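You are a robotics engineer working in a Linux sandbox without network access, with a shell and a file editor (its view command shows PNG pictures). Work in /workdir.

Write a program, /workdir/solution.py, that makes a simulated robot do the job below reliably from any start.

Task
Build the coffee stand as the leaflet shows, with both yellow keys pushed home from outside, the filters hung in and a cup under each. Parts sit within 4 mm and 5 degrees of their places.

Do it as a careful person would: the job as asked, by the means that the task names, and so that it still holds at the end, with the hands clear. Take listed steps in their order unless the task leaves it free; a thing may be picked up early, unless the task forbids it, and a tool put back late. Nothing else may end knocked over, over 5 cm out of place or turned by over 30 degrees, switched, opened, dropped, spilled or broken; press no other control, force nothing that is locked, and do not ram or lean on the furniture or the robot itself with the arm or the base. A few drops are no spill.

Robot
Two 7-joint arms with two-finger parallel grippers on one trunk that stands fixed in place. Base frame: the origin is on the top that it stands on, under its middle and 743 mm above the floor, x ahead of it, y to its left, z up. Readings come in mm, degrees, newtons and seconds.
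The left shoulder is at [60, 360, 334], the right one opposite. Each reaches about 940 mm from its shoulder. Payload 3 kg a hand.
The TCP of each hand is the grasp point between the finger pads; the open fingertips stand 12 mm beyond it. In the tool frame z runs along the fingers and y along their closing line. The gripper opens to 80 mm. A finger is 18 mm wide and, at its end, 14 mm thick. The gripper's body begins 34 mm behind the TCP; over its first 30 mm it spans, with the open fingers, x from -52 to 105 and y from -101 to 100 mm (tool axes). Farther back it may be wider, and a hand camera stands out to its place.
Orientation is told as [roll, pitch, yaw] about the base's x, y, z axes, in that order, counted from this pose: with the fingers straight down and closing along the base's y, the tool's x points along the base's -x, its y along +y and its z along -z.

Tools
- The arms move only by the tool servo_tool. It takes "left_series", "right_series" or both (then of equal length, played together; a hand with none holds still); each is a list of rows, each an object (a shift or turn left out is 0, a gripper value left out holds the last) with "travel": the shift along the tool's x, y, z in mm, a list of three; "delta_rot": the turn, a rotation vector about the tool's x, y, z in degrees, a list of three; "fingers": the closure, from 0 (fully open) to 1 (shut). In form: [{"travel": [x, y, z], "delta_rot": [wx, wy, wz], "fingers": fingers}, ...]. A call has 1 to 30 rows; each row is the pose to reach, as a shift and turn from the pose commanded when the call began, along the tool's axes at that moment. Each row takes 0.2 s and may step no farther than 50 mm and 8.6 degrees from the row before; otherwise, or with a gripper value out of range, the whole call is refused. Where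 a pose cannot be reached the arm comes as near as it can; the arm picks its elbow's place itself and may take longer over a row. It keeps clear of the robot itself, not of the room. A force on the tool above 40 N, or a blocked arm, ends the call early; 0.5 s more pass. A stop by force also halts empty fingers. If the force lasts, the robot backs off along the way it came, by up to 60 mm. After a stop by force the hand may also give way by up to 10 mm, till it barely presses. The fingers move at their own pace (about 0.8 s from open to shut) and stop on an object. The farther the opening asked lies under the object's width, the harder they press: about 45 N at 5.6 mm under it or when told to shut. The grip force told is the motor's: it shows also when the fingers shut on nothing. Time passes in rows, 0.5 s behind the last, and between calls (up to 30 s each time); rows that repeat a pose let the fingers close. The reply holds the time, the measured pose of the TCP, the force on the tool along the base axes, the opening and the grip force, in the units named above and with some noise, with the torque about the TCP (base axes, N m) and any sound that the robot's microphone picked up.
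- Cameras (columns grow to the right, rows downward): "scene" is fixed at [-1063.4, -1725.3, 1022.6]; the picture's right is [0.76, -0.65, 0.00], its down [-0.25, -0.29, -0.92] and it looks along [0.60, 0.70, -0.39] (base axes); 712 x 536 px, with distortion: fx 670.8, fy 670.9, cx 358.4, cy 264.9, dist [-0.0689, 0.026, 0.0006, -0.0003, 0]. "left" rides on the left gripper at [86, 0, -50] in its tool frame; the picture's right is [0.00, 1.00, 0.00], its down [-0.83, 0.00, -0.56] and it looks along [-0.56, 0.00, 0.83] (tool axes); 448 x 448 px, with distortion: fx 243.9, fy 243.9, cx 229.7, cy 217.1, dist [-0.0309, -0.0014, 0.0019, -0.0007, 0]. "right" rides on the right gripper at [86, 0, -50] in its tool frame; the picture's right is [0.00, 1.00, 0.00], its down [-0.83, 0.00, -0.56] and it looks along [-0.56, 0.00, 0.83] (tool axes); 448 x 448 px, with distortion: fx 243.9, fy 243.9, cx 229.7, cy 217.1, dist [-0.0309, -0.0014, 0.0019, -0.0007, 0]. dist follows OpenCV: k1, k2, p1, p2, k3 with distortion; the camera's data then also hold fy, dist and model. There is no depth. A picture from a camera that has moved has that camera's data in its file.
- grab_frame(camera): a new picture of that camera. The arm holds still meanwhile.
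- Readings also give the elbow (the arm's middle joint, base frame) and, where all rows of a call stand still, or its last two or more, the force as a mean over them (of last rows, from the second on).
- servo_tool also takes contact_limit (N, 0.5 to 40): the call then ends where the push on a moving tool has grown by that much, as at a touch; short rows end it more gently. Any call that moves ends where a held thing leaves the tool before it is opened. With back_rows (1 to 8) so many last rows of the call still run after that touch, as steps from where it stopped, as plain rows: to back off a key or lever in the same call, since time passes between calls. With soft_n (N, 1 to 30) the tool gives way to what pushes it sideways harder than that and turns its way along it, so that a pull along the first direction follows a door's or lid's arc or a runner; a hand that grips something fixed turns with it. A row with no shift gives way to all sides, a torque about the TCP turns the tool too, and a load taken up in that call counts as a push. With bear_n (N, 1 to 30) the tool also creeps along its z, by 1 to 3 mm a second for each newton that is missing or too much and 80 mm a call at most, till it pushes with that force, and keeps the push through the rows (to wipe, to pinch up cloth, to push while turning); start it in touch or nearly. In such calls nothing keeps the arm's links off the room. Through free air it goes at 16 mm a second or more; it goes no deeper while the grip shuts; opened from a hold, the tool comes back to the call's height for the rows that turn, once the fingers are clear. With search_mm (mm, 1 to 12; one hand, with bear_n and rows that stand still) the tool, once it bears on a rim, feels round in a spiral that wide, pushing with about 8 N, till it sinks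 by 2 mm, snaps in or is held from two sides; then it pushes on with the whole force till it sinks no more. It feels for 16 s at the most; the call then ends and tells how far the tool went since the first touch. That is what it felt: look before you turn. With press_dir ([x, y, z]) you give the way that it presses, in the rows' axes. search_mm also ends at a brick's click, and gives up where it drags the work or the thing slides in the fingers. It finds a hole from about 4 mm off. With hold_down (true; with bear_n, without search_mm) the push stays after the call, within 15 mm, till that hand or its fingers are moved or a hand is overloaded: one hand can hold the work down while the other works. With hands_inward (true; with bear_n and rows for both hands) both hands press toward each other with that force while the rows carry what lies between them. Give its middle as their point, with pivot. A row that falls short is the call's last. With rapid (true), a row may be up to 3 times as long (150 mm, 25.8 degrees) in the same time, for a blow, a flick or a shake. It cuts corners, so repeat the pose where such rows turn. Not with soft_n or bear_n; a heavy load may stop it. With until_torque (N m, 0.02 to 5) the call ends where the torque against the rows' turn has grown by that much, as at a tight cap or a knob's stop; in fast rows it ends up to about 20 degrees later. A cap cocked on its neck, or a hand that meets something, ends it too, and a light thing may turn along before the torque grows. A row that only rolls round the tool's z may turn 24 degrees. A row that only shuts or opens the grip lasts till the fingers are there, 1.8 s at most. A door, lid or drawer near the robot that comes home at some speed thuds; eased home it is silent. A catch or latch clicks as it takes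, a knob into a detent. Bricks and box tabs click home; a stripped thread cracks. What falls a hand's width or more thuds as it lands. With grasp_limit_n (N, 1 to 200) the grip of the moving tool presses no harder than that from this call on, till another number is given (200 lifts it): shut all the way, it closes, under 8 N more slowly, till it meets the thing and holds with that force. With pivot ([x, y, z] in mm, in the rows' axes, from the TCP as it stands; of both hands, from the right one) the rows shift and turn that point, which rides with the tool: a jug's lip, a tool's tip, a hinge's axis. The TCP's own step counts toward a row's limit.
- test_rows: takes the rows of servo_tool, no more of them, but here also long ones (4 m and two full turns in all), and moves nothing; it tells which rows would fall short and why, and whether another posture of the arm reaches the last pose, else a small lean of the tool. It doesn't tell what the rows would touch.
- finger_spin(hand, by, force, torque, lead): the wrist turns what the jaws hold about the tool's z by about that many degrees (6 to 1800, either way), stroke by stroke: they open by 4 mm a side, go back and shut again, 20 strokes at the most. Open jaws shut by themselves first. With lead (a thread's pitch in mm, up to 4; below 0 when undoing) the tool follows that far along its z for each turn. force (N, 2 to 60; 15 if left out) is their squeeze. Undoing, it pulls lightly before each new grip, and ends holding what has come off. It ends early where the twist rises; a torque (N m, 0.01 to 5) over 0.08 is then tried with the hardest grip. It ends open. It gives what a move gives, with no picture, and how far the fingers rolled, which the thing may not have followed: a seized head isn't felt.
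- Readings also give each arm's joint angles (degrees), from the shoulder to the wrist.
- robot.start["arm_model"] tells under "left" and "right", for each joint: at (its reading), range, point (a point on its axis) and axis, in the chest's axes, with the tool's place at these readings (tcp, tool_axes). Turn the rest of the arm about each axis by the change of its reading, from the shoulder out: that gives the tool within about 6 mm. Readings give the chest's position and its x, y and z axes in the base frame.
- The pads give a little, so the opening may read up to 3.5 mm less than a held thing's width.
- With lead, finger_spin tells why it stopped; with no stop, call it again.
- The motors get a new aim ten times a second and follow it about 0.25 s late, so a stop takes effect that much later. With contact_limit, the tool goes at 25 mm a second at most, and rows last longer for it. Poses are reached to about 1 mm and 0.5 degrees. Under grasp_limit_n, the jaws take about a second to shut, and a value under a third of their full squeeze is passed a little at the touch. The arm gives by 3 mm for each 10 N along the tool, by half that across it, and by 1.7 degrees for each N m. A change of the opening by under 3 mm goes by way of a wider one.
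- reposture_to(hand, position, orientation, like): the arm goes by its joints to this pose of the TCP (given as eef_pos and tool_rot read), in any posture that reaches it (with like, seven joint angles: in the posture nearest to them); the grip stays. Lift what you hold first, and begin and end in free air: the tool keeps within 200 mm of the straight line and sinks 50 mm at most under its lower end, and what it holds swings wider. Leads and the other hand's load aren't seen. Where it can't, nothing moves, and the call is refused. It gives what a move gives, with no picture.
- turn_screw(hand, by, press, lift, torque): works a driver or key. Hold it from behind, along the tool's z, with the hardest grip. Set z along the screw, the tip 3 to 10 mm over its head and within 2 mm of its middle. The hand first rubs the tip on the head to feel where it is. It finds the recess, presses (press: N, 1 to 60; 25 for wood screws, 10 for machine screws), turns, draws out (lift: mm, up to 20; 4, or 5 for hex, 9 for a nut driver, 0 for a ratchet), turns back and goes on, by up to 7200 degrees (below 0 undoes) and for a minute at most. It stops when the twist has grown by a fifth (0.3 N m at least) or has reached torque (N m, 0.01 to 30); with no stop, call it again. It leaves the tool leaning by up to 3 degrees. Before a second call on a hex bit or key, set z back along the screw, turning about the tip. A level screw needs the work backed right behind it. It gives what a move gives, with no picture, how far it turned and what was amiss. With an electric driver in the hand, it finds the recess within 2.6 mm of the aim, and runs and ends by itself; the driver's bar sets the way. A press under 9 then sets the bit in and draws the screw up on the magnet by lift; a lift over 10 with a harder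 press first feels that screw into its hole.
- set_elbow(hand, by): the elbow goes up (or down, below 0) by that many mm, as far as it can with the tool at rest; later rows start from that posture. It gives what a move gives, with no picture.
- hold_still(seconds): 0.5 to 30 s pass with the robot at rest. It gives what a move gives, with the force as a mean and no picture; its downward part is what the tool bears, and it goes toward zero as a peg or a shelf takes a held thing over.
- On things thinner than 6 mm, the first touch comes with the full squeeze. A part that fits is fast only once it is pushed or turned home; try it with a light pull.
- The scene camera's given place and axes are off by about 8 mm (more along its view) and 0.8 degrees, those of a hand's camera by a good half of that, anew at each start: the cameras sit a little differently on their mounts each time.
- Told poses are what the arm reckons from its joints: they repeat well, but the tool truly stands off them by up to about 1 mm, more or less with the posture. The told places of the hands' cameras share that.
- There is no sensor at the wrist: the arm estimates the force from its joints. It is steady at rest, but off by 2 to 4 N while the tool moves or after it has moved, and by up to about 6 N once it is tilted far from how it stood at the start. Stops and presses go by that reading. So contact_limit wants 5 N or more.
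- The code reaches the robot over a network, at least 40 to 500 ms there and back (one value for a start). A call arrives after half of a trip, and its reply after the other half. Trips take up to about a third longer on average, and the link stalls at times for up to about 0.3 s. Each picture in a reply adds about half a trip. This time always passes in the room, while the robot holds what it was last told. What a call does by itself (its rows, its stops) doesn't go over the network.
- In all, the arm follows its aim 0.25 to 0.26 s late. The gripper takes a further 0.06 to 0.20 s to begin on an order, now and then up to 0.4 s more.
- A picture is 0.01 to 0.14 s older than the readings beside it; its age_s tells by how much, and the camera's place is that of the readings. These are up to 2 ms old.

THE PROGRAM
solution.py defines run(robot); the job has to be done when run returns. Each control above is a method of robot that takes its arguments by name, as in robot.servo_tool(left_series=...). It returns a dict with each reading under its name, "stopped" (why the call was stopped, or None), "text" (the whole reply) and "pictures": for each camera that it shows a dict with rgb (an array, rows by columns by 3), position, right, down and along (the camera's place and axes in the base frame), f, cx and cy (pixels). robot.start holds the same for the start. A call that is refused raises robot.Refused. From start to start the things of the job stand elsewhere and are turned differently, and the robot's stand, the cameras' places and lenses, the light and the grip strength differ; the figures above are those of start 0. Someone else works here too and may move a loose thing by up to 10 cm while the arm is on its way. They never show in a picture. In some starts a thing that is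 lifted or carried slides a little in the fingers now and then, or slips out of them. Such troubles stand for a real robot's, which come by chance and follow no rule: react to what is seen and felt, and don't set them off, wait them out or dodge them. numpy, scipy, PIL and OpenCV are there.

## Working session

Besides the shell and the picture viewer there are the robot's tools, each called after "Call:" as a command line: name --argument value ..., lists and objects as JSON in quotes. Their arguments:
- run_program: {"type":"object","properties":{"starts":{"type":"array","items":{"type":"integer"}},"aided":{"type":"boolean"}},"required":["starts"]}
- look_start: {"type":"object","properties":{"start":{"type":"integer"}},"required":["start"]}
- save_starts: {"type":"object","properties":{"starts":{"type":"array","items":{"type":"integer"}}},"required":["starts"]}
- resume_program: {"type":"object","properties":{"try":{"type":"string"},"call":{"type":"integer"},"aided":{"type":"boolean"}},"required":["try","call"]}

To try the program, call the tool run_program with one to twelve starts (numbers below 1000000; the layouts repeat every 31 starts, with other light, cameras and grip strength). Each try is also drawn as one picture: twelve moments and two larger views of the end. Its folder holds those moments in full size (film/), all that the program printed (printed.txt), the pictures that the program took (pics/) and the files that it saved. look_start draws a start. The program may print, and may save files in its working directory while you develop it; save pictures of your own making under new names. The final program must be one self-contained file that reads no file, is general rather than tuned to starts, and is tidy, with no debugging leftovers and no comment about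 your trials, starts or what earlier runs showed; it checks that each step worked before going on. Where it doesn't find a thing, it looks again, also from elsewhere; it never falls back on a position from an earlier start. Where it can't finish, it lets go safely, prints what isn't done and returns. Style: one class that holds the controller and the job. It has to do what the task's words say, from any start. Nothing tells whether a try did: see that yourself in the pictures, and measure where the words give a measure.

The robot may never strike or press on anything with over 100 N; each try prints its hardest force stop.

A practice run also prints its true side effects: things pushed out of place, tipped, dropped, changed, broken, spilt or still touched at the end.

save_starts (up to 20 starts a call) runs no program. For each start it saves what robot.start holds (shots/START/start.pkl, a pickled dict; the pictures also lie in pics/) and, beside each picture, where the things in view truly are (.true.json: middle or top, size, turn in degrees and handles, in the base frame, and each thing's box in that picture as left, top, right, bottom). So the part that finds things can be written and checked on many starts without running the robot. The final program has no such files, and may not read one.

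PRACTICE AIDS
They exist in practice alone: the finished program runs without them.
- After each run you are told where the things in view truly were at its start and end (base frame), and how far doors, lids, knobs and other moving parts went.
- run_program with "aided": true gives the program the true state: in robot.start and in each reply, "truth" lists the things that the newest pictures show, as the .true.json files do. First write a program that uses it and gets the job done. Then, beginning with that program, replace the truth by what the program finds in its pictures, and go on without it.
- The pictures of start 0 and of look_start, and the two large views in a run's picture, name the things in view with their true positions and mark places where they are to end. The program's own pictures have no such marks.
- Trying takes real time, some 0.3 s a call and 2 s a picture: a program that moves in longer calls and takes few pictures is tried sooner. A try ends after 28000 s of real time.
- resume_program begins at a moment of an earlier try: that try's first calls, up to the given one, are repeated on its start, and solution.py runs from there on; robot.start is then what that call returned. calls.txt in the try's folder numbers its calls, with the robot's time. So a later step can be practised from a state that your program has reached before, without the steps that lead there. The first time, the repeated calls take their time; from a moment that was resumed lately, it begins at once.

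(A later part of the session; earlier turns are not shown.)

```bash
cd /workdir && ls && wc -l src/* && cat src/00_head.py src/10_shapes.py src/15_grasps.py
```

```text
__pycache__
_sol.py
all5.sh
build.py
data.py
dev.py
devhook.py
diag.py
dry.py
e1.py
e2.py
e3.py
e4.py
ed.py
geo.py
kin.py
lg.sh
lib0.py
meas.py
mkfull.py
mont.py
par.sh
pics
plan2d.py
pr.sh
resume.txt
runs
shots
shots.py
solution.py
src
start0
sv
t1.py
t10.py
t11.py
t12.py
t13.py
t14.py
t15.py
t16.py
t17.py
t18.py
t19.py
t2.py
t20.py
t21.py
t22.py
t23.py
t24.py
t3.py
t4.py
t5.py
t6.py
t7.py
t8.py
t9.py
tab.py
v
    80 src/00_head.py
   295 src/10_shapes.py
   111 src/15_grasps.py
   110 src/20_class.py
   226 src/30_fit.py
   330 src/40_find.py
   164 src/50_arm.py
   321 src/60_plan.py
   104 src/70_move.py
   172 src/80_look.py
   263 src/85_hands.py
   120 src/90_job.py
  2296 total
"""Builds the two-cup coffee stand: uprights, cups, filter board, keys, filters.

The parts are found with the hand cameras by fitting their shapes to the pictures. Grasps and
paths are planned against those shapes, joints are closed by feel, and every step is checked.
Lengths are in mm, forces in N; poses are 4 x 4 matrices in the robot's base frame.
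"""
import contextlib
import copy
import functools
import itertools
from types import SimpleNamespace as Record

import cv2
import numpy as np
from scipy.spatial.transform import Rotation


# ---------------------------------------------------------------------------------- poses

def pose(position=(0, 0, 0), rotation=np.eye(3)):
    matrix = np.eye(4)
    matrix[:3, :3], matrix[:3, 3] = rotation, position
    return matrix


def shift(x=0.0, y=0.0, z=0.0):
    return pose((x, y, z))


def turn(axes, *degrees):
    angles = degrees if len(degrees) > 1 else degrees[0]
    return pose(rotation=Rotation.from_euler(axes, angles, degrees=True).as_matrix())


def twist(step):
    """The pose of a shift step[:3] and a rotation vector step[3:] in radians."""
    return pose(step[:3], Rotation.from_rotvec(step[3:]).as_matrix())


def inverse(matrix):
    return pose(-matrix[:3, 3] @ matrix[:3, :3], matrix[:3, :3].T)


def carry(matrix, points):
    return np.asarray(points, float) @ matrix[:3, :3].T + matrix[:3, 3]


def moved(matrix, vector):
    return pose(matrix[:3, 3] + vector, matrix[:3, :3])


def gap(first, second):
    """The distance and the angle in degrees between two poses."""
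    angle = Rotation.from_matrix(first[:3, :3].T @ second[:3, :3]).magnitude()
    return np.linalg.norm(first[:3, 3] - second[:3, 3]), np.degrees(angle)


def blend(first, second, share):
    spin = Rotation.from_matrix(first[:3, :3].T @ second[:3, :3]).as_rotvec()
    return pose(first[:3, 3] + share * (second[:3, 3] - first[:3, 3]),
                first[:3, :3] @ Rotation.from_rotvec(share * spin).as_matrix())


def heading(matrix, axis=0):
    return np.degrees(np.arctan2(matrix[1, axis], matrix[0, axis]))


def unit(vectors):
    return vectors / np.maximum(np.linalg.norm(vectors, axis=-1, keepdims=True), 1e-9)


def ramp(values, low, high):
    return np.clip((values - low) / (high - low), 0, 1)


def lattice(*axes):
    """Every combination of the values on the axes, one to a row."""
    return np.stack(np.meshgrid(*axes, indexing='ij'), -1).reshape(-1, len(axes)).astype(float)


# --------------------------------------------------------------------------------- shapes

def box(low, high, frame=np.eye(4)):
    low, high = np.minimum(low, high), np.maximum(low, high)
    return Record(frame=frame @ pose((low + high) / 2), half=(high - low) / 2, profile=None)


def shell(profile, half, frame=np.eye(4)):
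    """All within `half` of a line of (radius, height) points that is spun about z."""
    return Record(frame=frame, half=half, profile=np.array(profile, float))


def solid_distance(solid, points):
    """The signed distance to a solid from points that are given one to a column."""
    local = solid.frame[:3, :3].T @ (points - solid.frame[:3, 3:])
    if solid.profile is None:
        over = np.abs(local) - solid.half[:, None]
        return np.sqrt((np.maximum(over, 0) ** 2).sum(0)) + np.minimum(over.max(0), 0)
    out, up = np.diff(solid.profile, axis=0).T[..., None]
    radius, height = np.hypot(local[0], local[1]) - solid.profile[:-1, :1], local[2] - solid.profile[:-1, 1:]
    along = np.clip((radius * out + height * up) / (out ** 2 + up ** 2), 0, 1)
    return np.sqrt(((radius - along * out) ** 2 + (height - along * up) ** 2).min(0)) - solid.half


def shape_distance(body, points):
    """The signed distance from points, given in a shape's frame, to that shape."""
    points = np.ascontiguousarray(points.T)
    distance = np.min([solid_distance(solid, points) for solid in body.solids], axis=0)
    for hole in body.holes:
        distance = np.maximum(distance, -solid_distance(hole, points))
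    return distance


def corners(solid):
    signs = lattice(*[(-1, 1)] * 3)
    if solid.profile is None:
        return carry(solid.frame, signs * solid.half)
    radius, heights = solid.profile[:, 0].max(), solid.profile[:, 1]
    half = np.array([radius, radius, np.ptp(heights) / 2]) + solid.half
    return carry(solid.frame, signs * half + [0, 0, (heights.min() + heights.max()) / 2])


def ring(x, radius, z):
    angles = np.linspace(0, 2 * np.pi, 49)
    return np.c_[x + radius * np.cos(angles), radius * np.sin(angles), np.full(49, z)]


def frame_line(x, half_x, half_y, z):
    return [(x + a * half_x, b * half_y, z) for a, b in ((1, 1), (-1, 1), (-1, -1), (1, -1), (1, 1))]


def resample(line, step):
    """Evenly spaced points on a line through corners, and its direction at each."""
    line = np.array(line, float)
    reach = np.r_[0, np.cumsum(np.linalg.norm(np.diff(line, axis=0), axis=1))]
    places = np.arange(step / 2, reach[-1], step)
    piece = np.searchsorted(reach, places) - 1
    directions = unit(np.diff(line, axis=0))[piece]
    return line[piece] + directions * (places - reach[piece])[:, None], directions


def shape(solids, holes=(), lines=(), tubes=(), spun=None):
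    """A body with what pictures show of it: sharp edges, round bars and a profile spun about z."""
    hull = np.vstack([corners(solid) for solid in solids])
    samples = [(*resample(line, 0.5), 0) for line in lines]
    samples += [(*resample(line, 0.5), side * radius) for line, radius in tubes for side in (-1, 1)]
    samples = samples or [(hull, hull, 0)]
    return Record(solids=solids, holes=holes, low=hull.min(0), high=hull.max(0),
                  points=np.vstack([s[0] for s in samples]),
                  directions=np.vstack([s[1] for s in samples]),
                  radii=np.vstack([np.full((len(s[0]), 1), s[2]) for s in samples]),
                  spun=spun and resample(spun, 0.5))


def outline(body, eye):
    """Points and directions of a shape's edges as seen from an eye in the shape's frame."""
    points = [body.points + body.radii * unit(np.cross(body.directions, body.points - eye))]
    directions = [body.directions]
    if body.spun:
        profile, slope = body.spun
        cosine = (profile[:, 0] - slope[:, 0] / slope[:, 1] * (profile[:, 1] - eye[2])) / np.hypot(*eye[:2])
        seen = np.abs(cosine) < 0.9
        for side in (-1, 1):
            angle = np.arctan2(eye[1], eye[0]) + side * np.arccos(cosine[seen])
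            around = np.c_[np.cos(angle), np.sin(angle), np.ones(len(angle))]
            points.append(around * profile[seen][:, [0, 0, 1]])
            directions.append(around * slope[seen][:, [0, 0, 1]])
    return np.vstack(points), np.vstack(directions)


SIDES = (-1, 1)
MORTISE_X, SEAT_X = 125.0, 52.0         # from the stand's middle to an upright and to a cup
BASE_TOP, SEAT_Z, TENON = 30.0, 27.0, 20.0
SHOULDER_Z, BOARD_TOP = 200.0, 214.0    # the filter board's underside and top in the stand
ALONG_X = turn('y', 90)                 # spins a profile about x instead of z
SHEET = turn('y', -58)                  # the leaflet's face: x up the sheet, z out of it
BAG = [(30.8, -1), (29, -15), (26.5, -35), (21, -55), (17.3, -70), (10.7, -79), (3, -85.3)]
BASE_RIM = resample(frame_line(0, 155, 65, 7), 10)[0]
GRIP_X, GRIP_Z, GRIP_RADIUS = (60.0, 106.0), 8.7, 6.9   # the green grip of a filter


def base_shape():
    mortises = [box((s * MORTISE_X - 7.5, -18.5, 9), (s * MORTISE_X + 7.5, 18.5, 40)) for s in SIDES]
    seats = [shell([(0, SEAT_Z + 5), (26, SEAT_Z + 5)], 5, shift(s * SEAT_X)) for s in SIDES]
    lines = [frame_line(0, 155, 65, BASE_TOP)]
    lines += [frame_line(s * MORTISE_X, 7.5, 18.5, BASE_TOP) for s in SIDES]
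    return shape([box((-155, -65, 0), (155, 65, BASE_TOP))], mortises + seats, lines)


def board_shape():
    holes = [box((s * MORTISE_X - 7.5, -16.5, -9), (s * MORTISE_X + 7.5, 16.5, 23)) for s in SIDES]
    holes += [shell([(0, -9), (0, 23)], 34, shift(s * SEAT_X)) for s in SIDES]
    lines = [frame_line(0, 155, 50, 14)] + [ring(s * SEAT_X, 34, 14) for s in SIDES]
    lines += [frame_line(s * MORTISE_X, 7.5, 16.5, 14) for s in SIDES]
    return shape([box((-155, -50, 0), (155, 50, 14))], holes, lines)


def upright_shape():
    """Lying flat, x runs from its foot to its head, and z through its thickness."""
    solids = [box((0, -18, -7), (20, 18, 7)), box((20, -25, -7), (190, 25, 7)),
              box((190, -16, -7), (228, 16, 7))]
    half = [(3, 18), (20, 18), (20, 25), (190, 25), (190, 16), (222, 16)]
    lines = [[(x, s * y, z) for x, y in half] for s in SIDES for z in (-7, 7)]
    lines += [frame_line(209, 5, 5.5, z) for z in (-7, 7)]
    lines += [[(x, -14, s * z), (x, 14, s * z)] for x, z in ((0, 6), (228, 5.5)) for s in SIDES]
    return shape(solids, [box((204, -5.5, -9), (214, 5.5, 9))], lines)


def key_shape():
    """The origin lies under the head's front; x runs along the shank to the tip."""
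    solids = [box((-20, -8, 0), (0, 8, 22)), box((0, -5, 0), (24, 5, 9)), box((24, -4, 0), (34, 4, 7))]
    lines = [frame_line(-10, 10, 8, 22), [(34, -3, 6), (34, 3, 6)]]
    lines += [[(1, s * 5, 9), (24, s * 5, 9), (34, s * 3, 6)] for s in SIDES]
    lines += [[(x, s * 8, 3), (x, s * 8, 20)] for x in (-20, 0) for s in SIDES]
    lines += [frame_line(-10, 10, 8, 0.4)] + [[(1, s * 5, 0.4), (24, s * 5, 0.4)] for s in SIDES]
    return shape(solids, (), lines)


def cup_shape():
    """The handle points along x."""
    handle = [(29, 0, 49), (43, 0, 47.5), (46.5, 0, 42.5), (46.5, 0, 27), (41, 0, 20.5), (29, 0, 17)]
    solids = [shell([(0, 1.5), (24, 1.5), (26.2, 4), (26.2, 56.3)], 1.5), box((27, -2.5, 16), (48.5, 2.5, 50))]
    tubes = [(ring(0, 26.7, 56.3), 1.5), (handle, 2.8)]
    return shape(solids, (), [ring(0, 26, 1.5), ring(0, 24.3, 5)], tubes, [(27.7, 8), (27.7, 52)])


def filter_shape():
    """The origin is the middle of the rim's underside; the handle points along x."""
    near, far = GRIP_X
    solids = [shell([(r - 1.5, z + 0.5) for r, z in BAG] + [(0, -84)], 1.5),
              shell([(32, 2.5), (37.5, 2.5)], 2.5),
              shell([(0, 41), (0, near)], 1.5, shift(z=5) @ ALONG_X),
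              shell([(0, near + 7.5), (0, far - 7)], GRIP_RADIUS, shift(z=GRIP_Z) @ ALONG_X)]
    tubes = [(ring(0, 37.5, 2.5), 2.5), (ring(0, 32, 2.5), 2.5),
             ([(near + 3, 0, GRIP_Z), (far - 5, 0, GRIP_Z)], GRIP_RADIUS)]
    tubes += [([(x, -2 * y, GRIP_Z - 2 * z), (x, 2 * y, GRIP_Z + 2 * z)], 6.5)
              for x in (near + 6.5, far - 6.5) for y, z in ((1, 0), (0, 1))]
    return shape(solids, (), (), tubes, BAG)


def rack_shape():
    solids = [box((-110, -45, 88), (110, 45, 100)), box((-110, -50, 0), (110, 50, 12))]
    solids += [box((s * 110, -45, 0), (s * 98, 45, 100)) for s in SIDES]
    holes = [shell([(0, 80), (0, 110)], 34, shift(s * SEAT_X)) for s in SIDES]
    lines = [frame_line(0, 110, 45, 100)] + [ring(s * SEAT_X, 34, 100) for s in SIDES]
    return shape(solids, holes, lines)


def leaflet_shape():
    """The origin is the middle of the sheet's lower edge; x points away from the reader."""
    solids = [box((0, -212, -8), (313, 212, 0), SHEET), box((0, -212, 0), (200, 212, 6)),
              box((25, -212, 0), (200, 212, 35)), box((95, -212, 0), (200, 212, 145))]
    return shape(solids, (), [carry(SHEET, frame_line(156, 156, 210, 0))])


def trunk_shape():
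    """What stands fixed on the table: the camera mast and the feet of both arms."""
    solids = [shell([(0, 0), (0, 55)], 52, shift(-25)), box((-140, -35, 55), (32, 35, 105)),
              shell([(0, 90), (0, 900)], 26, shift(-5) @ turn('y', -9))]
    for side in SIDES:
        solids += [box((-102, side * 266, 0), (70, side * 454, 80)),
                   shell([(0, 0), (0, 85)], 72, shift(56, side * 360)),
                   shell([(0, 100), (0, 330)], 60, shift(60, side * 360))]
    return shape(solids)


def hand_solids(opening):
    """The gripper with its camera, in the tool frame."""
    solids = [box((-20, -103, -100), (20, 103, -34)), box((-53, -17, -83), (-20, 17, -44)),
              box((-13, -14, -26), (13, 14, 2), shift(86, 0, -50) @ turn('y', -34)),
              box((0, -5, -5), (65, 5, 5), shift(25, 0, -98) @ turn('y', -24))]
    for side in SIDES:
        face = side * opening / 2
        solids += [box((-9, face, -5), (9, face + side * 14, 12)),
                   box((-9.5, face + side * 9, -14), (9.5, face + side * 20, -5)),
                   box((-10.5, face + side * 14, -34), (10.5, face + side * 27, -14))]
    return solids


def surface(body, step):
    """Points about `step` apart on a shape's surface."""
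    points = lattice(*[np.linspace(low, high, int((high - low) / step) + 2) for low, high in zip(body.low, body.high)])
    points = points[np.abs(shape_distance(body, points)) < 0.6 * step]
    for _ in range(2):
        slope = [shape_distance(body, points + d) - shape_distance(body, points - d) for d in 0.1 * np.eye(3)]
        points = points - unit(np.transpose(slope)) * shape_distance(body, points)[:, None]
    return points


def hand_balls(opening):
    return hand_cover(int(round(opening)))


@functools.cache
def hand_cover(opening):
    """The hand up to the wrist as points in the tool frame, with the room that each needs."""
    balls = [(x, y, -88, 17) for x in (-17, 17) for y in (-30, 0, 30)]
    balls += [(0, 0, z, 48) for z in (-145, -175, -205, -235, -255)]
    balls += [(-r, s * r, z, 27) for r in (32, 50) for z in (-130, -142) for s in SIDES]
    balls += [(0, s * 55, -122, 22) for s in SIDES]
    for i, solid in enumerate(hand_solids(opening)):
        points = surface(shape([solid]), 11 if i < 4 else 6)
        balls += list(np.c_[points, np.full(len(points), 2.5 if i < 4 else 0)])
    return np.array(balls)


@functools.cache
def load_points(kind):
    return surface(SHAPES[kind], dict(key=6, cup=8, filter=8, leaflet=25, trunk=25).get(kind, 11))


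@functools.cache
def colour_probes(kind):
    """Points within a shape, where its colour shows, and points just around it."""
    body, chance = SHAPES[kind], np.random.default_rng(0)
    points = chance.uniform(body.low - 12, body.high + 12, (20000, 3))
    depth = shape_distance(COLOURED.get(kind, body), points)
    level = (np.abs(points[:, 2] - (body.low[2] + body.high[2]) / 2) < 4) | (kind not in ('upright', 'board'))
    return points[depth < -1.5][:40], points[(depth > 5) & (depth < 10) & level][:50]


def pad_edges(opening):
    """The edges of both dark finger pads, with the direction that leads off the pad."""
    edges = []
    for side in SIDES:
        inner, outer = side * (opening / 2 + 3), side * (opening / 2 + 8.5)
        edges += [([(9, inner, 12), (9, outer, 12)], (0, 0, 1)),
                  ([(9, outer, 11), (9, outer, -4)], (0, side, 0)),
                  ([(8, outer, -5), (-8, outer, -5)], (0, side, 0)),
                  ([(-9, outer, -5), (-9, inner, -5)], (-1, 0, 0))]
    samples = [(*resample(line, 1.5), away) for line, away in edges]
    return (np.vstack([s[0] for s in samples]), np.vstack([s[1] for s in samples]),
            np.vstack([np.tile(s[2], (len(s[0]), 1)) for s in samples]))


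SHAPES = dict(base=base_shape(), board=board_shape(), upright=upright_shape(), key=key_shape(),
              cup=cup_shape(), filter=filter_shape(), rack=rack_shape(), leaflet=leaflet_shape(),
              trunk=trunk_shape(),
              beyond=shape([box((765, -600, 0), (1000, 300, 1400))]),       # the post behind the table
              clutter=shape([box((140, -900, 0), (900, 600, 270))]))        # what may stand on it, unseen
COLOURED = dict(upright=shape([box((28, -21, -7), (182, 21, 7))]),  # where a thing's colour is, if not all over it
                cup=shape([shell([(0, 24), (0, 34)], 27)]), filter=shape(SHAPES['filter'].solids[-1:]))


def part(kind, placed):
    """A thing in the room; `seat` tells its place in the stand once it is there."""
    return Record(identity=object(), kind=kind, pose=placed, seat=None, in_hand=None, sure=True, checked=False,
                  shifts=0, match=0.0, seen=0)


def points_of(thing):
    return carry(thing.pose, load_points(thing.kind))


def distance_to(things, points, reach):
    """The signed distance from each point to the nearest thing, or `reach` where that is less."""
    reach = np.broadcast_to(reach, len(points)).astype(float)
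    nearest = reach.copy()
    if not len(points):
        return nearest
    points = np.ascontiguousarray(points.T)
    low, high = points.min(1) - reach.max(), points.max(1) + reach.max()
    for thing in things:
        body, spin = SHAPES[thing.kind], thing.pose[:3, :3]
        centre, half = (body.low + body.high) / 2, (body.high - body.low) / 2
        middle, extent = carry(thing.pose, centre), np.abs(spin) @ half
        if (middle + extent < low).any() or (middle - extent > high).any():
            continue
        local = spin.T @ (points - middle[:, None])
        near = np.flatnonzero((np.abs(local) - half[:, None]).max(0) < np.maximum(nearest, 0))
        if len(near):
            nearest[near] = np.minimum(nearest[near], shape_distance(body, local[:, near].T + centre))
    return nearest


# --------------------------------------------------------------------------------- grasps

DOWN = turn('y', 180)       # the tool at roll, pitch and yaw zero
UP = np.array([0, 0, 1.0])


def grasp(frame, width, cost, opening=None, seats=True):
    """A way to hold a thing: the tool's pose in the thing's frame, and the width between the pads.

    With `seats` false, it serves only to move the thing about the table.
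    """
    return Record(pose=frame, width=width, cost=cost, opening=opening or min(width + 24, 80), seats=seats)


def from_above(x, tilts, floor=0.0):
    """Tool poses that close across x with the fingertips just over the floor, leaning along x."""
    for tilt, yaw in itertools.product(tilts, (0, 180)):
        height = floor + 1.8 + 12 * np.cos(np.radians(tilt)) + 9 * np.sin(np.radians(abs(tilt)))
        yield shift(x, 0, height) @ turn('y', tilt) @ turn('z', yaw) @ DOWN, tilt, yaw


def bridge_grasps(floor, width, tilts):
    """The fingers go into the two round holes and take the bridge between them."""
    return [grasp(turn('z', 90) @ frame, width, abs(tilt) / 40, 60) for frame, tilt, _ in from_above(0, tilts, floor)]


def upright_grasps(_):
    """A lean toward the head, with the camera toward the foot, shows the tenon best."""
    return [grasp(frame, 50 if x < 190 else 32, abs(x - 90) / 60 + abs(tilt - 32) / 60, seats=yaw == 0 and x < 150)
            for x in (32, 60, 90, 115, 140, 165, 204, 219)
            for frame, tilt, yaw in from_above(x, (-45, -35, -20, 0, 12, 24, 34, 45), floor=-7)]


def cup_grasps(up):
    """Around its body; where it only has to be moved, also by its wall or, upside down, by its foot."""
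    around = [grasp(turn('z', yaw) @ shift(z=42) @ turn('y', tilt) @ DOWN @ shift(z=-3 * (abs(tilt) > 40)), 55.5, abs(tilt) / 40)
              for yaw in range(0, 360, 10) for tilt in (0, -15, 15, -30, 30, -45, 45)]
    by_wall = [grasp(turn('z', yaw) @ shift(0, 26.5 * side, 50) @ DOWN, 3, 1.5, 24, False)
               for yaw in range(0, 360, 15) for side in SIDES]
    by_foot = [grasp(turn('z', yaw) @ shift(z=16) @ turn('y', tilt) @ shift(z=-3), 55.5, 1, seats=False)
               for yaw in range(0, 360, 10) for tilt in (-45, 45)]
    return around + by_wall if up[2] > -0.5 else by_foot


def key_grasps(up):
    """Across its head; where it only has to be moved or stood up, also by the head's front and back."""
    across = [grasp(frame, 16, abs(tilt) / 40 + 0.3 * (yaw == 0), 34)
              for frame, tilt, yaw in from_above(-12, (0, -15, 15, -30, 30, -40, 40, -48, 48))]
    lengthwise = [grasp(shift(-10, 0, 12) @ turn('x', roll) @ shift(z=10.8 + abs(roll) / 17) @ turn('z', yaw) @ DOWN,
                        20, 1 + abs(roll) / 40, 40, False)
                  for roll in (0, -20, 20, -35, 35, -45, 45, -52, 52) for yaw in (90, -90)]
    by_corner = [grasp(shift(-10, 0, 11) @ turn('y', tilt) @ shift(z=10) @ turn('z', yaw) @ DOWN, 16, 1, 34, False)
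                 for tilt in (45, 52, 128, 135) for yaw in (0, 180)]
    return across + lengthwise + (by_corner if up[2] < 0.7 else [])


def pinches():
    """From above, around the back of a key's head and the far face of the tenon that it goes through."""
    return [grasp(shift(-3) @ turn('z', 90) @ frame, 34, abs(tilt) / 40, 68)
            for frame, tilt, _ in from_above(0, (0, -12, 12, -24, 24), floor=9.7)]


def filter_grasps(up):
    """By the green grip; where the filter only has to be moved, also by its ring, its rim or its bag."""
    upmost = np.degrees(np.arctan2(-up[1], up[2]))
    rolls = [0] + [s * roll for roll in (7, 14, 22, 32, 45, 60, 75, 90, 110, 130, 150, 170) for s in SIDES]
    by_grip = [grasp(shift(x, 0, GRIP_Z) @ turn('x', upmost + roll) @ turn('y', tilt) @ turn('z', yaw) @ DOWN
                     @ shift(z=-depth), 13.5, abs(tilt) / 60 + abs(x - 76) / 40 + depth / 8, 30)
               for x in (76, 92) for roll in rolls for depth in (3, 7)
               for tilt in (-50, -35, -20, -10, 0, 10, 20, 35, 50) for yaw in (0, 180)]
    by_ring = [grasp(turn('z', around) @ shift(44, 0, 2.5) @ turn('y', 90) @ turn('z', yaw) @ DOWN, 5, 3, 22, False)
               for around in range(0, 360, 15) for yaw in (90, -90)]
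    by_rim = [grasp(turn('z', around) @ shift(0, 35, 4) @ turn('y', tilt) @ turn('z', yaw) @ DOWN, 10, 3, 28, False)
              for around in range(0, 360, 15) for tilt in (0, -20, 20, -40, 40) for yaw in (0, 180)]
    by_bag = [grasp(turn('z', around) @ shift(z=-25) @ turn('y', 90 + tilt) @ turn('z', yaw) @ DOWN @ shift(z=-6),
                    55, 3, 76, False) for around in range(0, 360, 15) for tilt in (0, 20, 40, 60) for yaw in (0, 180)]
    return by_grip + by_ring + by_rim + by_bag


GRASPS = dict(upright=upright_grasps, cup=cup_grasps, key=key_grasps, filter=filter_grasps,
              board=lambda _: bridge_grasps(0, 38, (0, -12, 12, -24, 24)),
              rack=lambda _: bridge_grasps(80, 38, (0, -15, 15, -30, 30, -42, 42, -50, 50)),
              base=lambda _: bridge_grasps(SEAT_Z - 1, 43, (0, -12, 12, -24, 24)))


def spot(placed, way, cost=0.0, place=None, side=None, final=False, after=None):
    """A goal: a pose and the way to it as offsets. One in the stand has a `place` and a `side` in it."""
    return Record(identity=object(), pose=placed, way=way, cost=cost, place=place, side=side, final=final,
                  after=placed if after is None else after)


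def sides_of(kind):
    return SIDES[:LOOKS[kind].count]


def lying(kind, turned=np.eye(4), settled=None, cost=0.0):
    """How a thing is put on the table, and how it lies `after` it is let go."""
    placed = turned @ pose(-(SHAPES[kind].low + SHAPES[kind].high) / 2)
    placed[2, 3] -= carry(placed, load_points(kind))[:, 2].min()
    if settled is None:
        return Record(pose=placed, after=placed, cost=cost)
    after = lying(kind, settled).pose
    tip = [0, 0, SHAPES[kind].low[2]]
    return Record(pose=placed, after=moved(after, (carry(placed, tip) - carry(after, tip)) * [1, 1, 0]), cost=cost)


LYING = {kind: [lying(kind)] for kind in ('upright', 'cup', 'board', 'key', 'rack')}    # the proper way is the first
LYING['cup'] += [lying('cup', turn('zy', s * 57, 90)) for s in SIDES] + [lying('cup', turn('x', 180))]
LYING['key'] += [lying('key', turn(*way)) for way in (('x', 90), ('x', -90), ('y', -90), ('x', 180))]
LYING['filter'] = [lying('filter', turn('xy', s * roll, dip), turn('xy', s * 71.4, 20), cost)
                   for roll, dip, cost in ((71.4, 20, 0), (71.4, 20, 0), (55, 12, 0.6), (40, 6, 1.2)) for s in SIDES]
```

```bash
cd /workdir && cat src/20_class.py src/90_job.py
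```

```text
HANDS = ('left', 'right')
MOUNT = pose((86, 0, -50), Rotation.from_matrix(
    [[0, -0.8268, -0.5625], [1, 0, 0], [0, -0.5625, 0.8268]]).as_matrix())   # a hand's camera
FLAT = np.array([1.0, 1, 0, 0, 0, 1])               # how a thing on a level top is free to move
HELD = np.array([1, 0.04, 1, 0.03, 1, 0.03])        # and how one between the pads is
SLID = np.array([1, 0.04, 0.3, 0.005, 0.008, 0.005])    # or one that is too small to show its turn
GRIPPED = np.array([1, 0.3, 1, 1, 1, 0.3])          # or one that is held by a round bar
FIRM = np.array([0.03, 0.03, 0, 0, 0, 0.004])       # and the stand, whose place is well known
FREE = np.ones(6)
REST = np.radians([0, 0, 0, 120, 0, 60, -20])       # the posture that the arms are drawn to
PARKED = np.radians([-55, -28, 0, 128, 0, 80, -20])  # an arm that waits, turned outward
EASE = np.array([0.3, 0.6, 1.0, 0.3, 0.7, 0.5, 0.1])  # how strongly each joint is drawn to it
POSTURE_SEEDS = np.radians([[0, 0, 0, 120, 0, 60, 50], [0, 0, 0, 120, 0, 60, -140],
                            [-45, 20, 60, 120, -60, 70, -45], [45, 20, -60, 120, 60, 70, -45],
                            [70, 45, -80, 150, 90, 60, -45], [-90, 65, 85, 150, -58, 90, -140],     # for places near by
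                            [0, 0, 0, 150, -145, 10, 50], [0, 0, 0, 150, 145, 10, -140]])
HOVER = 90.0                                        # from this far the hand comes in to a grasp
LOWERING = [HOVER * UP, 25 * UP]                    # the way on which a thing is put on the table
ASIDE = dict(key=3, cup=3, filter=3, board=3.5, upright=4, rack=6)   # the cost of putting a thing aside
BRIEF, FAIR, THOROUGH = 25, 70, 400                 # how many grasps are weighed for a move
DETOUR = 3.0                                        # the cost of one more move
ASKEW = (180, 160, 200, 140, 220, 25, -25, 45, -45)    # turns at which a filter may hang for a while
STEPS = ('base', 'upright', 'cup', 'board', 'key', 'filter')        # the leaflet's order
TABLE = ((-50, 850), (-830, 560))                   # the spans of x and y in which things are sought
SURVEY = [('left', (330, 60, 450), 24, 0), ('left', (330, -30, 400), 15, 70),    # the camera's place, pitch and yaw
          ('left', (330, 300, 450), 24, 0), ('left', (300, 220, 400), 0, -80),
          ('right', (330, -170, 450), 24, 0), ('right', (300, -250, 420), 10, -80),
          ('right', (330, -430, 450), 24, 0), ('right', (400, -430, 420), 0, 0),
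          ('right', (300, -380, 400), 0, 80), ('right', (480, -620, 450), 34, 0),
          ('right', (330, -660, 450), 24, 0), ('right', (150, -660, 450), 28, -70)]


def looks(count, colour, least, top=0, rest=0, band=15, yaws=(0,), freedom=FLAT, mark=None):
    """How a kind of thing is found: by its colour at height `top`, lying with its origin at `rest`.

    At `least` that share of its edges has to show. Its `mark` is the colour that tells it from others.
    """
    return Record(count=count, colour=colour, least=least, top=top, rest=rest, band=band, yaws=yaws,
                  freedom=freedom, mark=mark or colour)


LOOKS = dict(base=looks(1, 'wood', 0.4, 30, yaws=range(0, 180, 3)),
             board=looks(1, 'wood', 0.4, 14, yaws=range(0, 180, 3)),
             rack=looks(1, 'tan', 0.3, 100, yaws=range(0, 180, 4)),
             leaflet=looks(1, 'white', 0.4, 3, band=25, yaws=range(0, 180, 3)),
             cup=looks(2, 'white', 0.45, 57, band=10),
             upright=looks(2, 'wood', 0.4, 14, rest=7, yaws=range(0, 180, 4), mark='paint'),
             filter=looks(2, 'green', 0.55, freedom=FREE),
             key=looks(2, 'yellow', 0.55))
ALIKE = dict(cup=('cup', 'leaflet'), key=('key', 'upright'), upright=('upright',),
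             board=('base', 'upright'))             # the things whose colour may be taken for a kind's own
LEVELS = (0, 14, SEAT_Z, BASE_TOP, 100, BOARD_TOP)  # the heights of the tops that a thing may lie on


def ways_to_lay(thing):
    """A cup or key that has fallen over is turned most of the way up, and does the rest by itself.

    One that is upside down gets there by way of its side.
    """
    ways, up = LYING[thing.kind], thing.pose[2, :3]
    if thing.kind not in ('cup', 'key') or up[2] > 0.7:
        return ways if thing.kind == 'filter' else ways[:1]
    aims = [pose(rotation=way.pose[:3, :3]) for way in (ways[:1] if up[2] > -0.5 else ways[1:-1])]
    return [lying(thing.kind, aim @ twist(np.r_[0, 0, 0, 0.35 * unit(np.cross(up, aim[2, :3]))]), aim) for aim in aims]


def merit(thing):
    """How much of the views a fitted thing explains: its matched edge points, less those that aren't.

    Upside down, which is rare, it counts less.
    """
    return (thing.match * (thing.seen + 15) - 0.35 * thing.seen) * (0.8 if thing.pose[2, 2] < -0.7 else 1)


def plain(thing):
    """Whether a fitted thing is beyond doubt."""
    return thing.match > LOOKS[thing.kind].least + 0.2


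def toll(thing):
    """The cost of putting a thing aside; it grows each time."""
    return ASIDE[thing.kind] * (1 + thing.shifts)


Setback = RuntimeError      # a step went wrong, and has to be tried anew


class CoffeeStand:
    """The controller for both arms, and the job."""
    chatty = False  #DEV
    def note(self, *a): pass  #DEV
    def checkpoint(self): pass  #DEV

    def __init__(self, robot):
        self.robot = robot
        self.state = robot.start
        self.things = [part('trunk', np.eye(4)), part('beyond', np.eye(4))]
        self.mount = {hand: MOUNT for hand in HANDS}
        self.table_tint = {}
        self.arms = {hand: self.arm_model(hand) for hand in HANDS}
        self.held = {hand: None for hand in HANDS}
        self.grip = {}                  # how far each hand was open when it took hold
        self.failures = []              # the grasps that went wrong
        self.sited = False
        self.top = np.zeros((0, 2))     # points well within the table's top
        self.site = None                # where the base is still to go
        self.rack_home = None           # where the rack is to go back to
        self.front = np.array([-1.0, -0.01, 0])
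        self.chance = np.random.default_rng(0)


    # ----------------------------------------------------------------------------- the job

    def base_move(self):
        """The next move toward having the base at its site, with room around it; None once that is so."""
        base = self.all('base')[0]
        if not self.sited:
            self.site, self.sited = self.choose_site(), True
        blockers = [] if self.site is None else self.swept(self.site)
        later = (t for t in self.found() if t.kind in STEPS[2:] and not t.seat and not t.shifts)
        for thing in itertools.chain(blockers, filter(self.hemmed_in, later)):
            if move := self.next_move(thing):
                return move
        if self.site is None:
            return None
        others = self.besides(base)
        pickups = self.pickups(base, GRASPS['base'](UP), others, list(filter(self.loose, others)), [(self.site - base.pose)[:3, 3]])
        for pickup in [] if blockers else (p for p in pickups if p.taking() is not None):
            if not pickup.blockers:
                return Record(**vars(pickup), goal=spot(self.site, []))
            if move := self.next_move(pickup.blockers[0], (), [base]):
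                return move
        raise Setback('the base cannot be brought within reach')

    def part_move(self, kind):
        """The next move toward having the parts of a kind in their places; None once they are."""
        todo = [t for t in self.all(kind) if not (t.seat and t.seat.final)]
        seats = self.built(STEPS[:1] + (kind,))
        strays = [t for t in self.found() if todo and self.loose(t) and points_of(t)[:, 2].max() > 28
                  and distance_to(seats, points_of(t), 3).min() < 2]
        for thing in (t for t in strays if t.kind != kind):
            if move := self.next_move(thing):
                return move
        first = [t for t in todo if t.seat or t in strays]
        moves = [self.next_move(t, self.free_seats(t)) for t in first or todo]
        if todo and not any(moves):
            raise Setback(f'no way to put a {kind} in its place')
        return min(filter(None, moves), key=lambda move: move.cost * (-1 if kind == 'upright' else 1), default=None)

    def pinch_move(self):
        """The way to squeeze home a key that is in its tenon; None once both are home."""
        for key in (key for key in self.all('key') if not key.checked):
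            pickups = self.pickups(key, pinches(), self.besides(key), [], [UP])
            if pickup := next((p for p in pickups if p.taking() is not None), None):
                return Record(**vars(pickup), goal=None)
        return None

    def rack_astray(self):
        return any(np.any(np.greater(gap(rack.pose, self.rack_home), (42, 22)))
                   for rack in self.all('rack') if self.rack_home is not None)

    def rack_move(self):
        """The next move toward having the rack back at its place; None once it is."""
        if not self.rack_astray():
            return None
        if move := self.next_move(self.all('rack')[0], self.homes()):
            return move
        raise Setback('no way to put the rack back')

    def step_move(self, kind):
        """The next move of one of the leaflet's steps; None once that step is done."""
        if self.missing(kind):
            self.take_stock()
        if self.missing(kind):
            raise Setback(f'a {kind} is nowhere to be seen')
        if kind == 'base':
            return None if any(thing.seat for thing in self.things) else self.base_move()
        return self.part_move(kind) or (self.pinch_move() if kind == 'key' else None)

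    def advance(self):
        """Does the next thing that is to be done; tells whether there was one."""
        self.make_sure()
        move = next(filter(None, map(self.step_move, STEPS)), None) or self.rack_move()
        if move:
            self.perform(move)
        return bool(move)

    def review(self):
        """Looks over the finished stand; tells whether all its parts are seen in their seats."""
        views = list(itertools.islice(self.inspect(carry(self.stand(), (0, 0, 170)), 330), 4))
        for thing in (t for t in self.things if t.seat):
            thing.sure = self.sits(thing, views) or thing.seen < 40 or thing.kind not in ('key', 'filter')
            thing.pose = self.stand() @ thing.seat.place
        return all(thing.sure for thing in self.things)

    def undone(self):
        """What is left of the job, in words."""
        done = [t.kind for t in self.found() if t.seat and t.seat.final and (t.checked or t.kind != 'key')]
        left = [f'{LOOKS[kind].count - done.count(kind)} x {kind}' for kind in STEPS[1:] if done.count(kind) < LOOKS[kind].count]
        return left + ['the rack is not back in its place'] * self.rack_astray()

    def work(self):
        """Takes step after step till the stand is seen to be finished, or too much has gone wrong."""
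        setbacks = reviews = 0
        for _ in range(80):
            self.checkpoint()  #DEV
            try:
                if not self.found():
                    self.take_stock()
                if not self.advance():
                    reviews += 1
                    if self.review() or reviews > 2:
                        return
            except Setback as setback:
                self.note('SETBACK', setback)  #DEV
                setbacks += 1
                if setbacks > 12:
                    return print('Giving up:', setback)

    def build(self):
        """Does the job, or as much of it as can be done, and leaves both hands empty and clear."""
        try:
            self.work()
        finally:
            for hand in HANDS:
                with contextlib.suppress(Setback):
                    if self.held[hand]:
                        self.put_away(hand)
                    self.travel(hand, PARKED)
            print('Not done: ' + ', '.join(self.undone()) if self.undone() else 'The coffee stand is built.')
```

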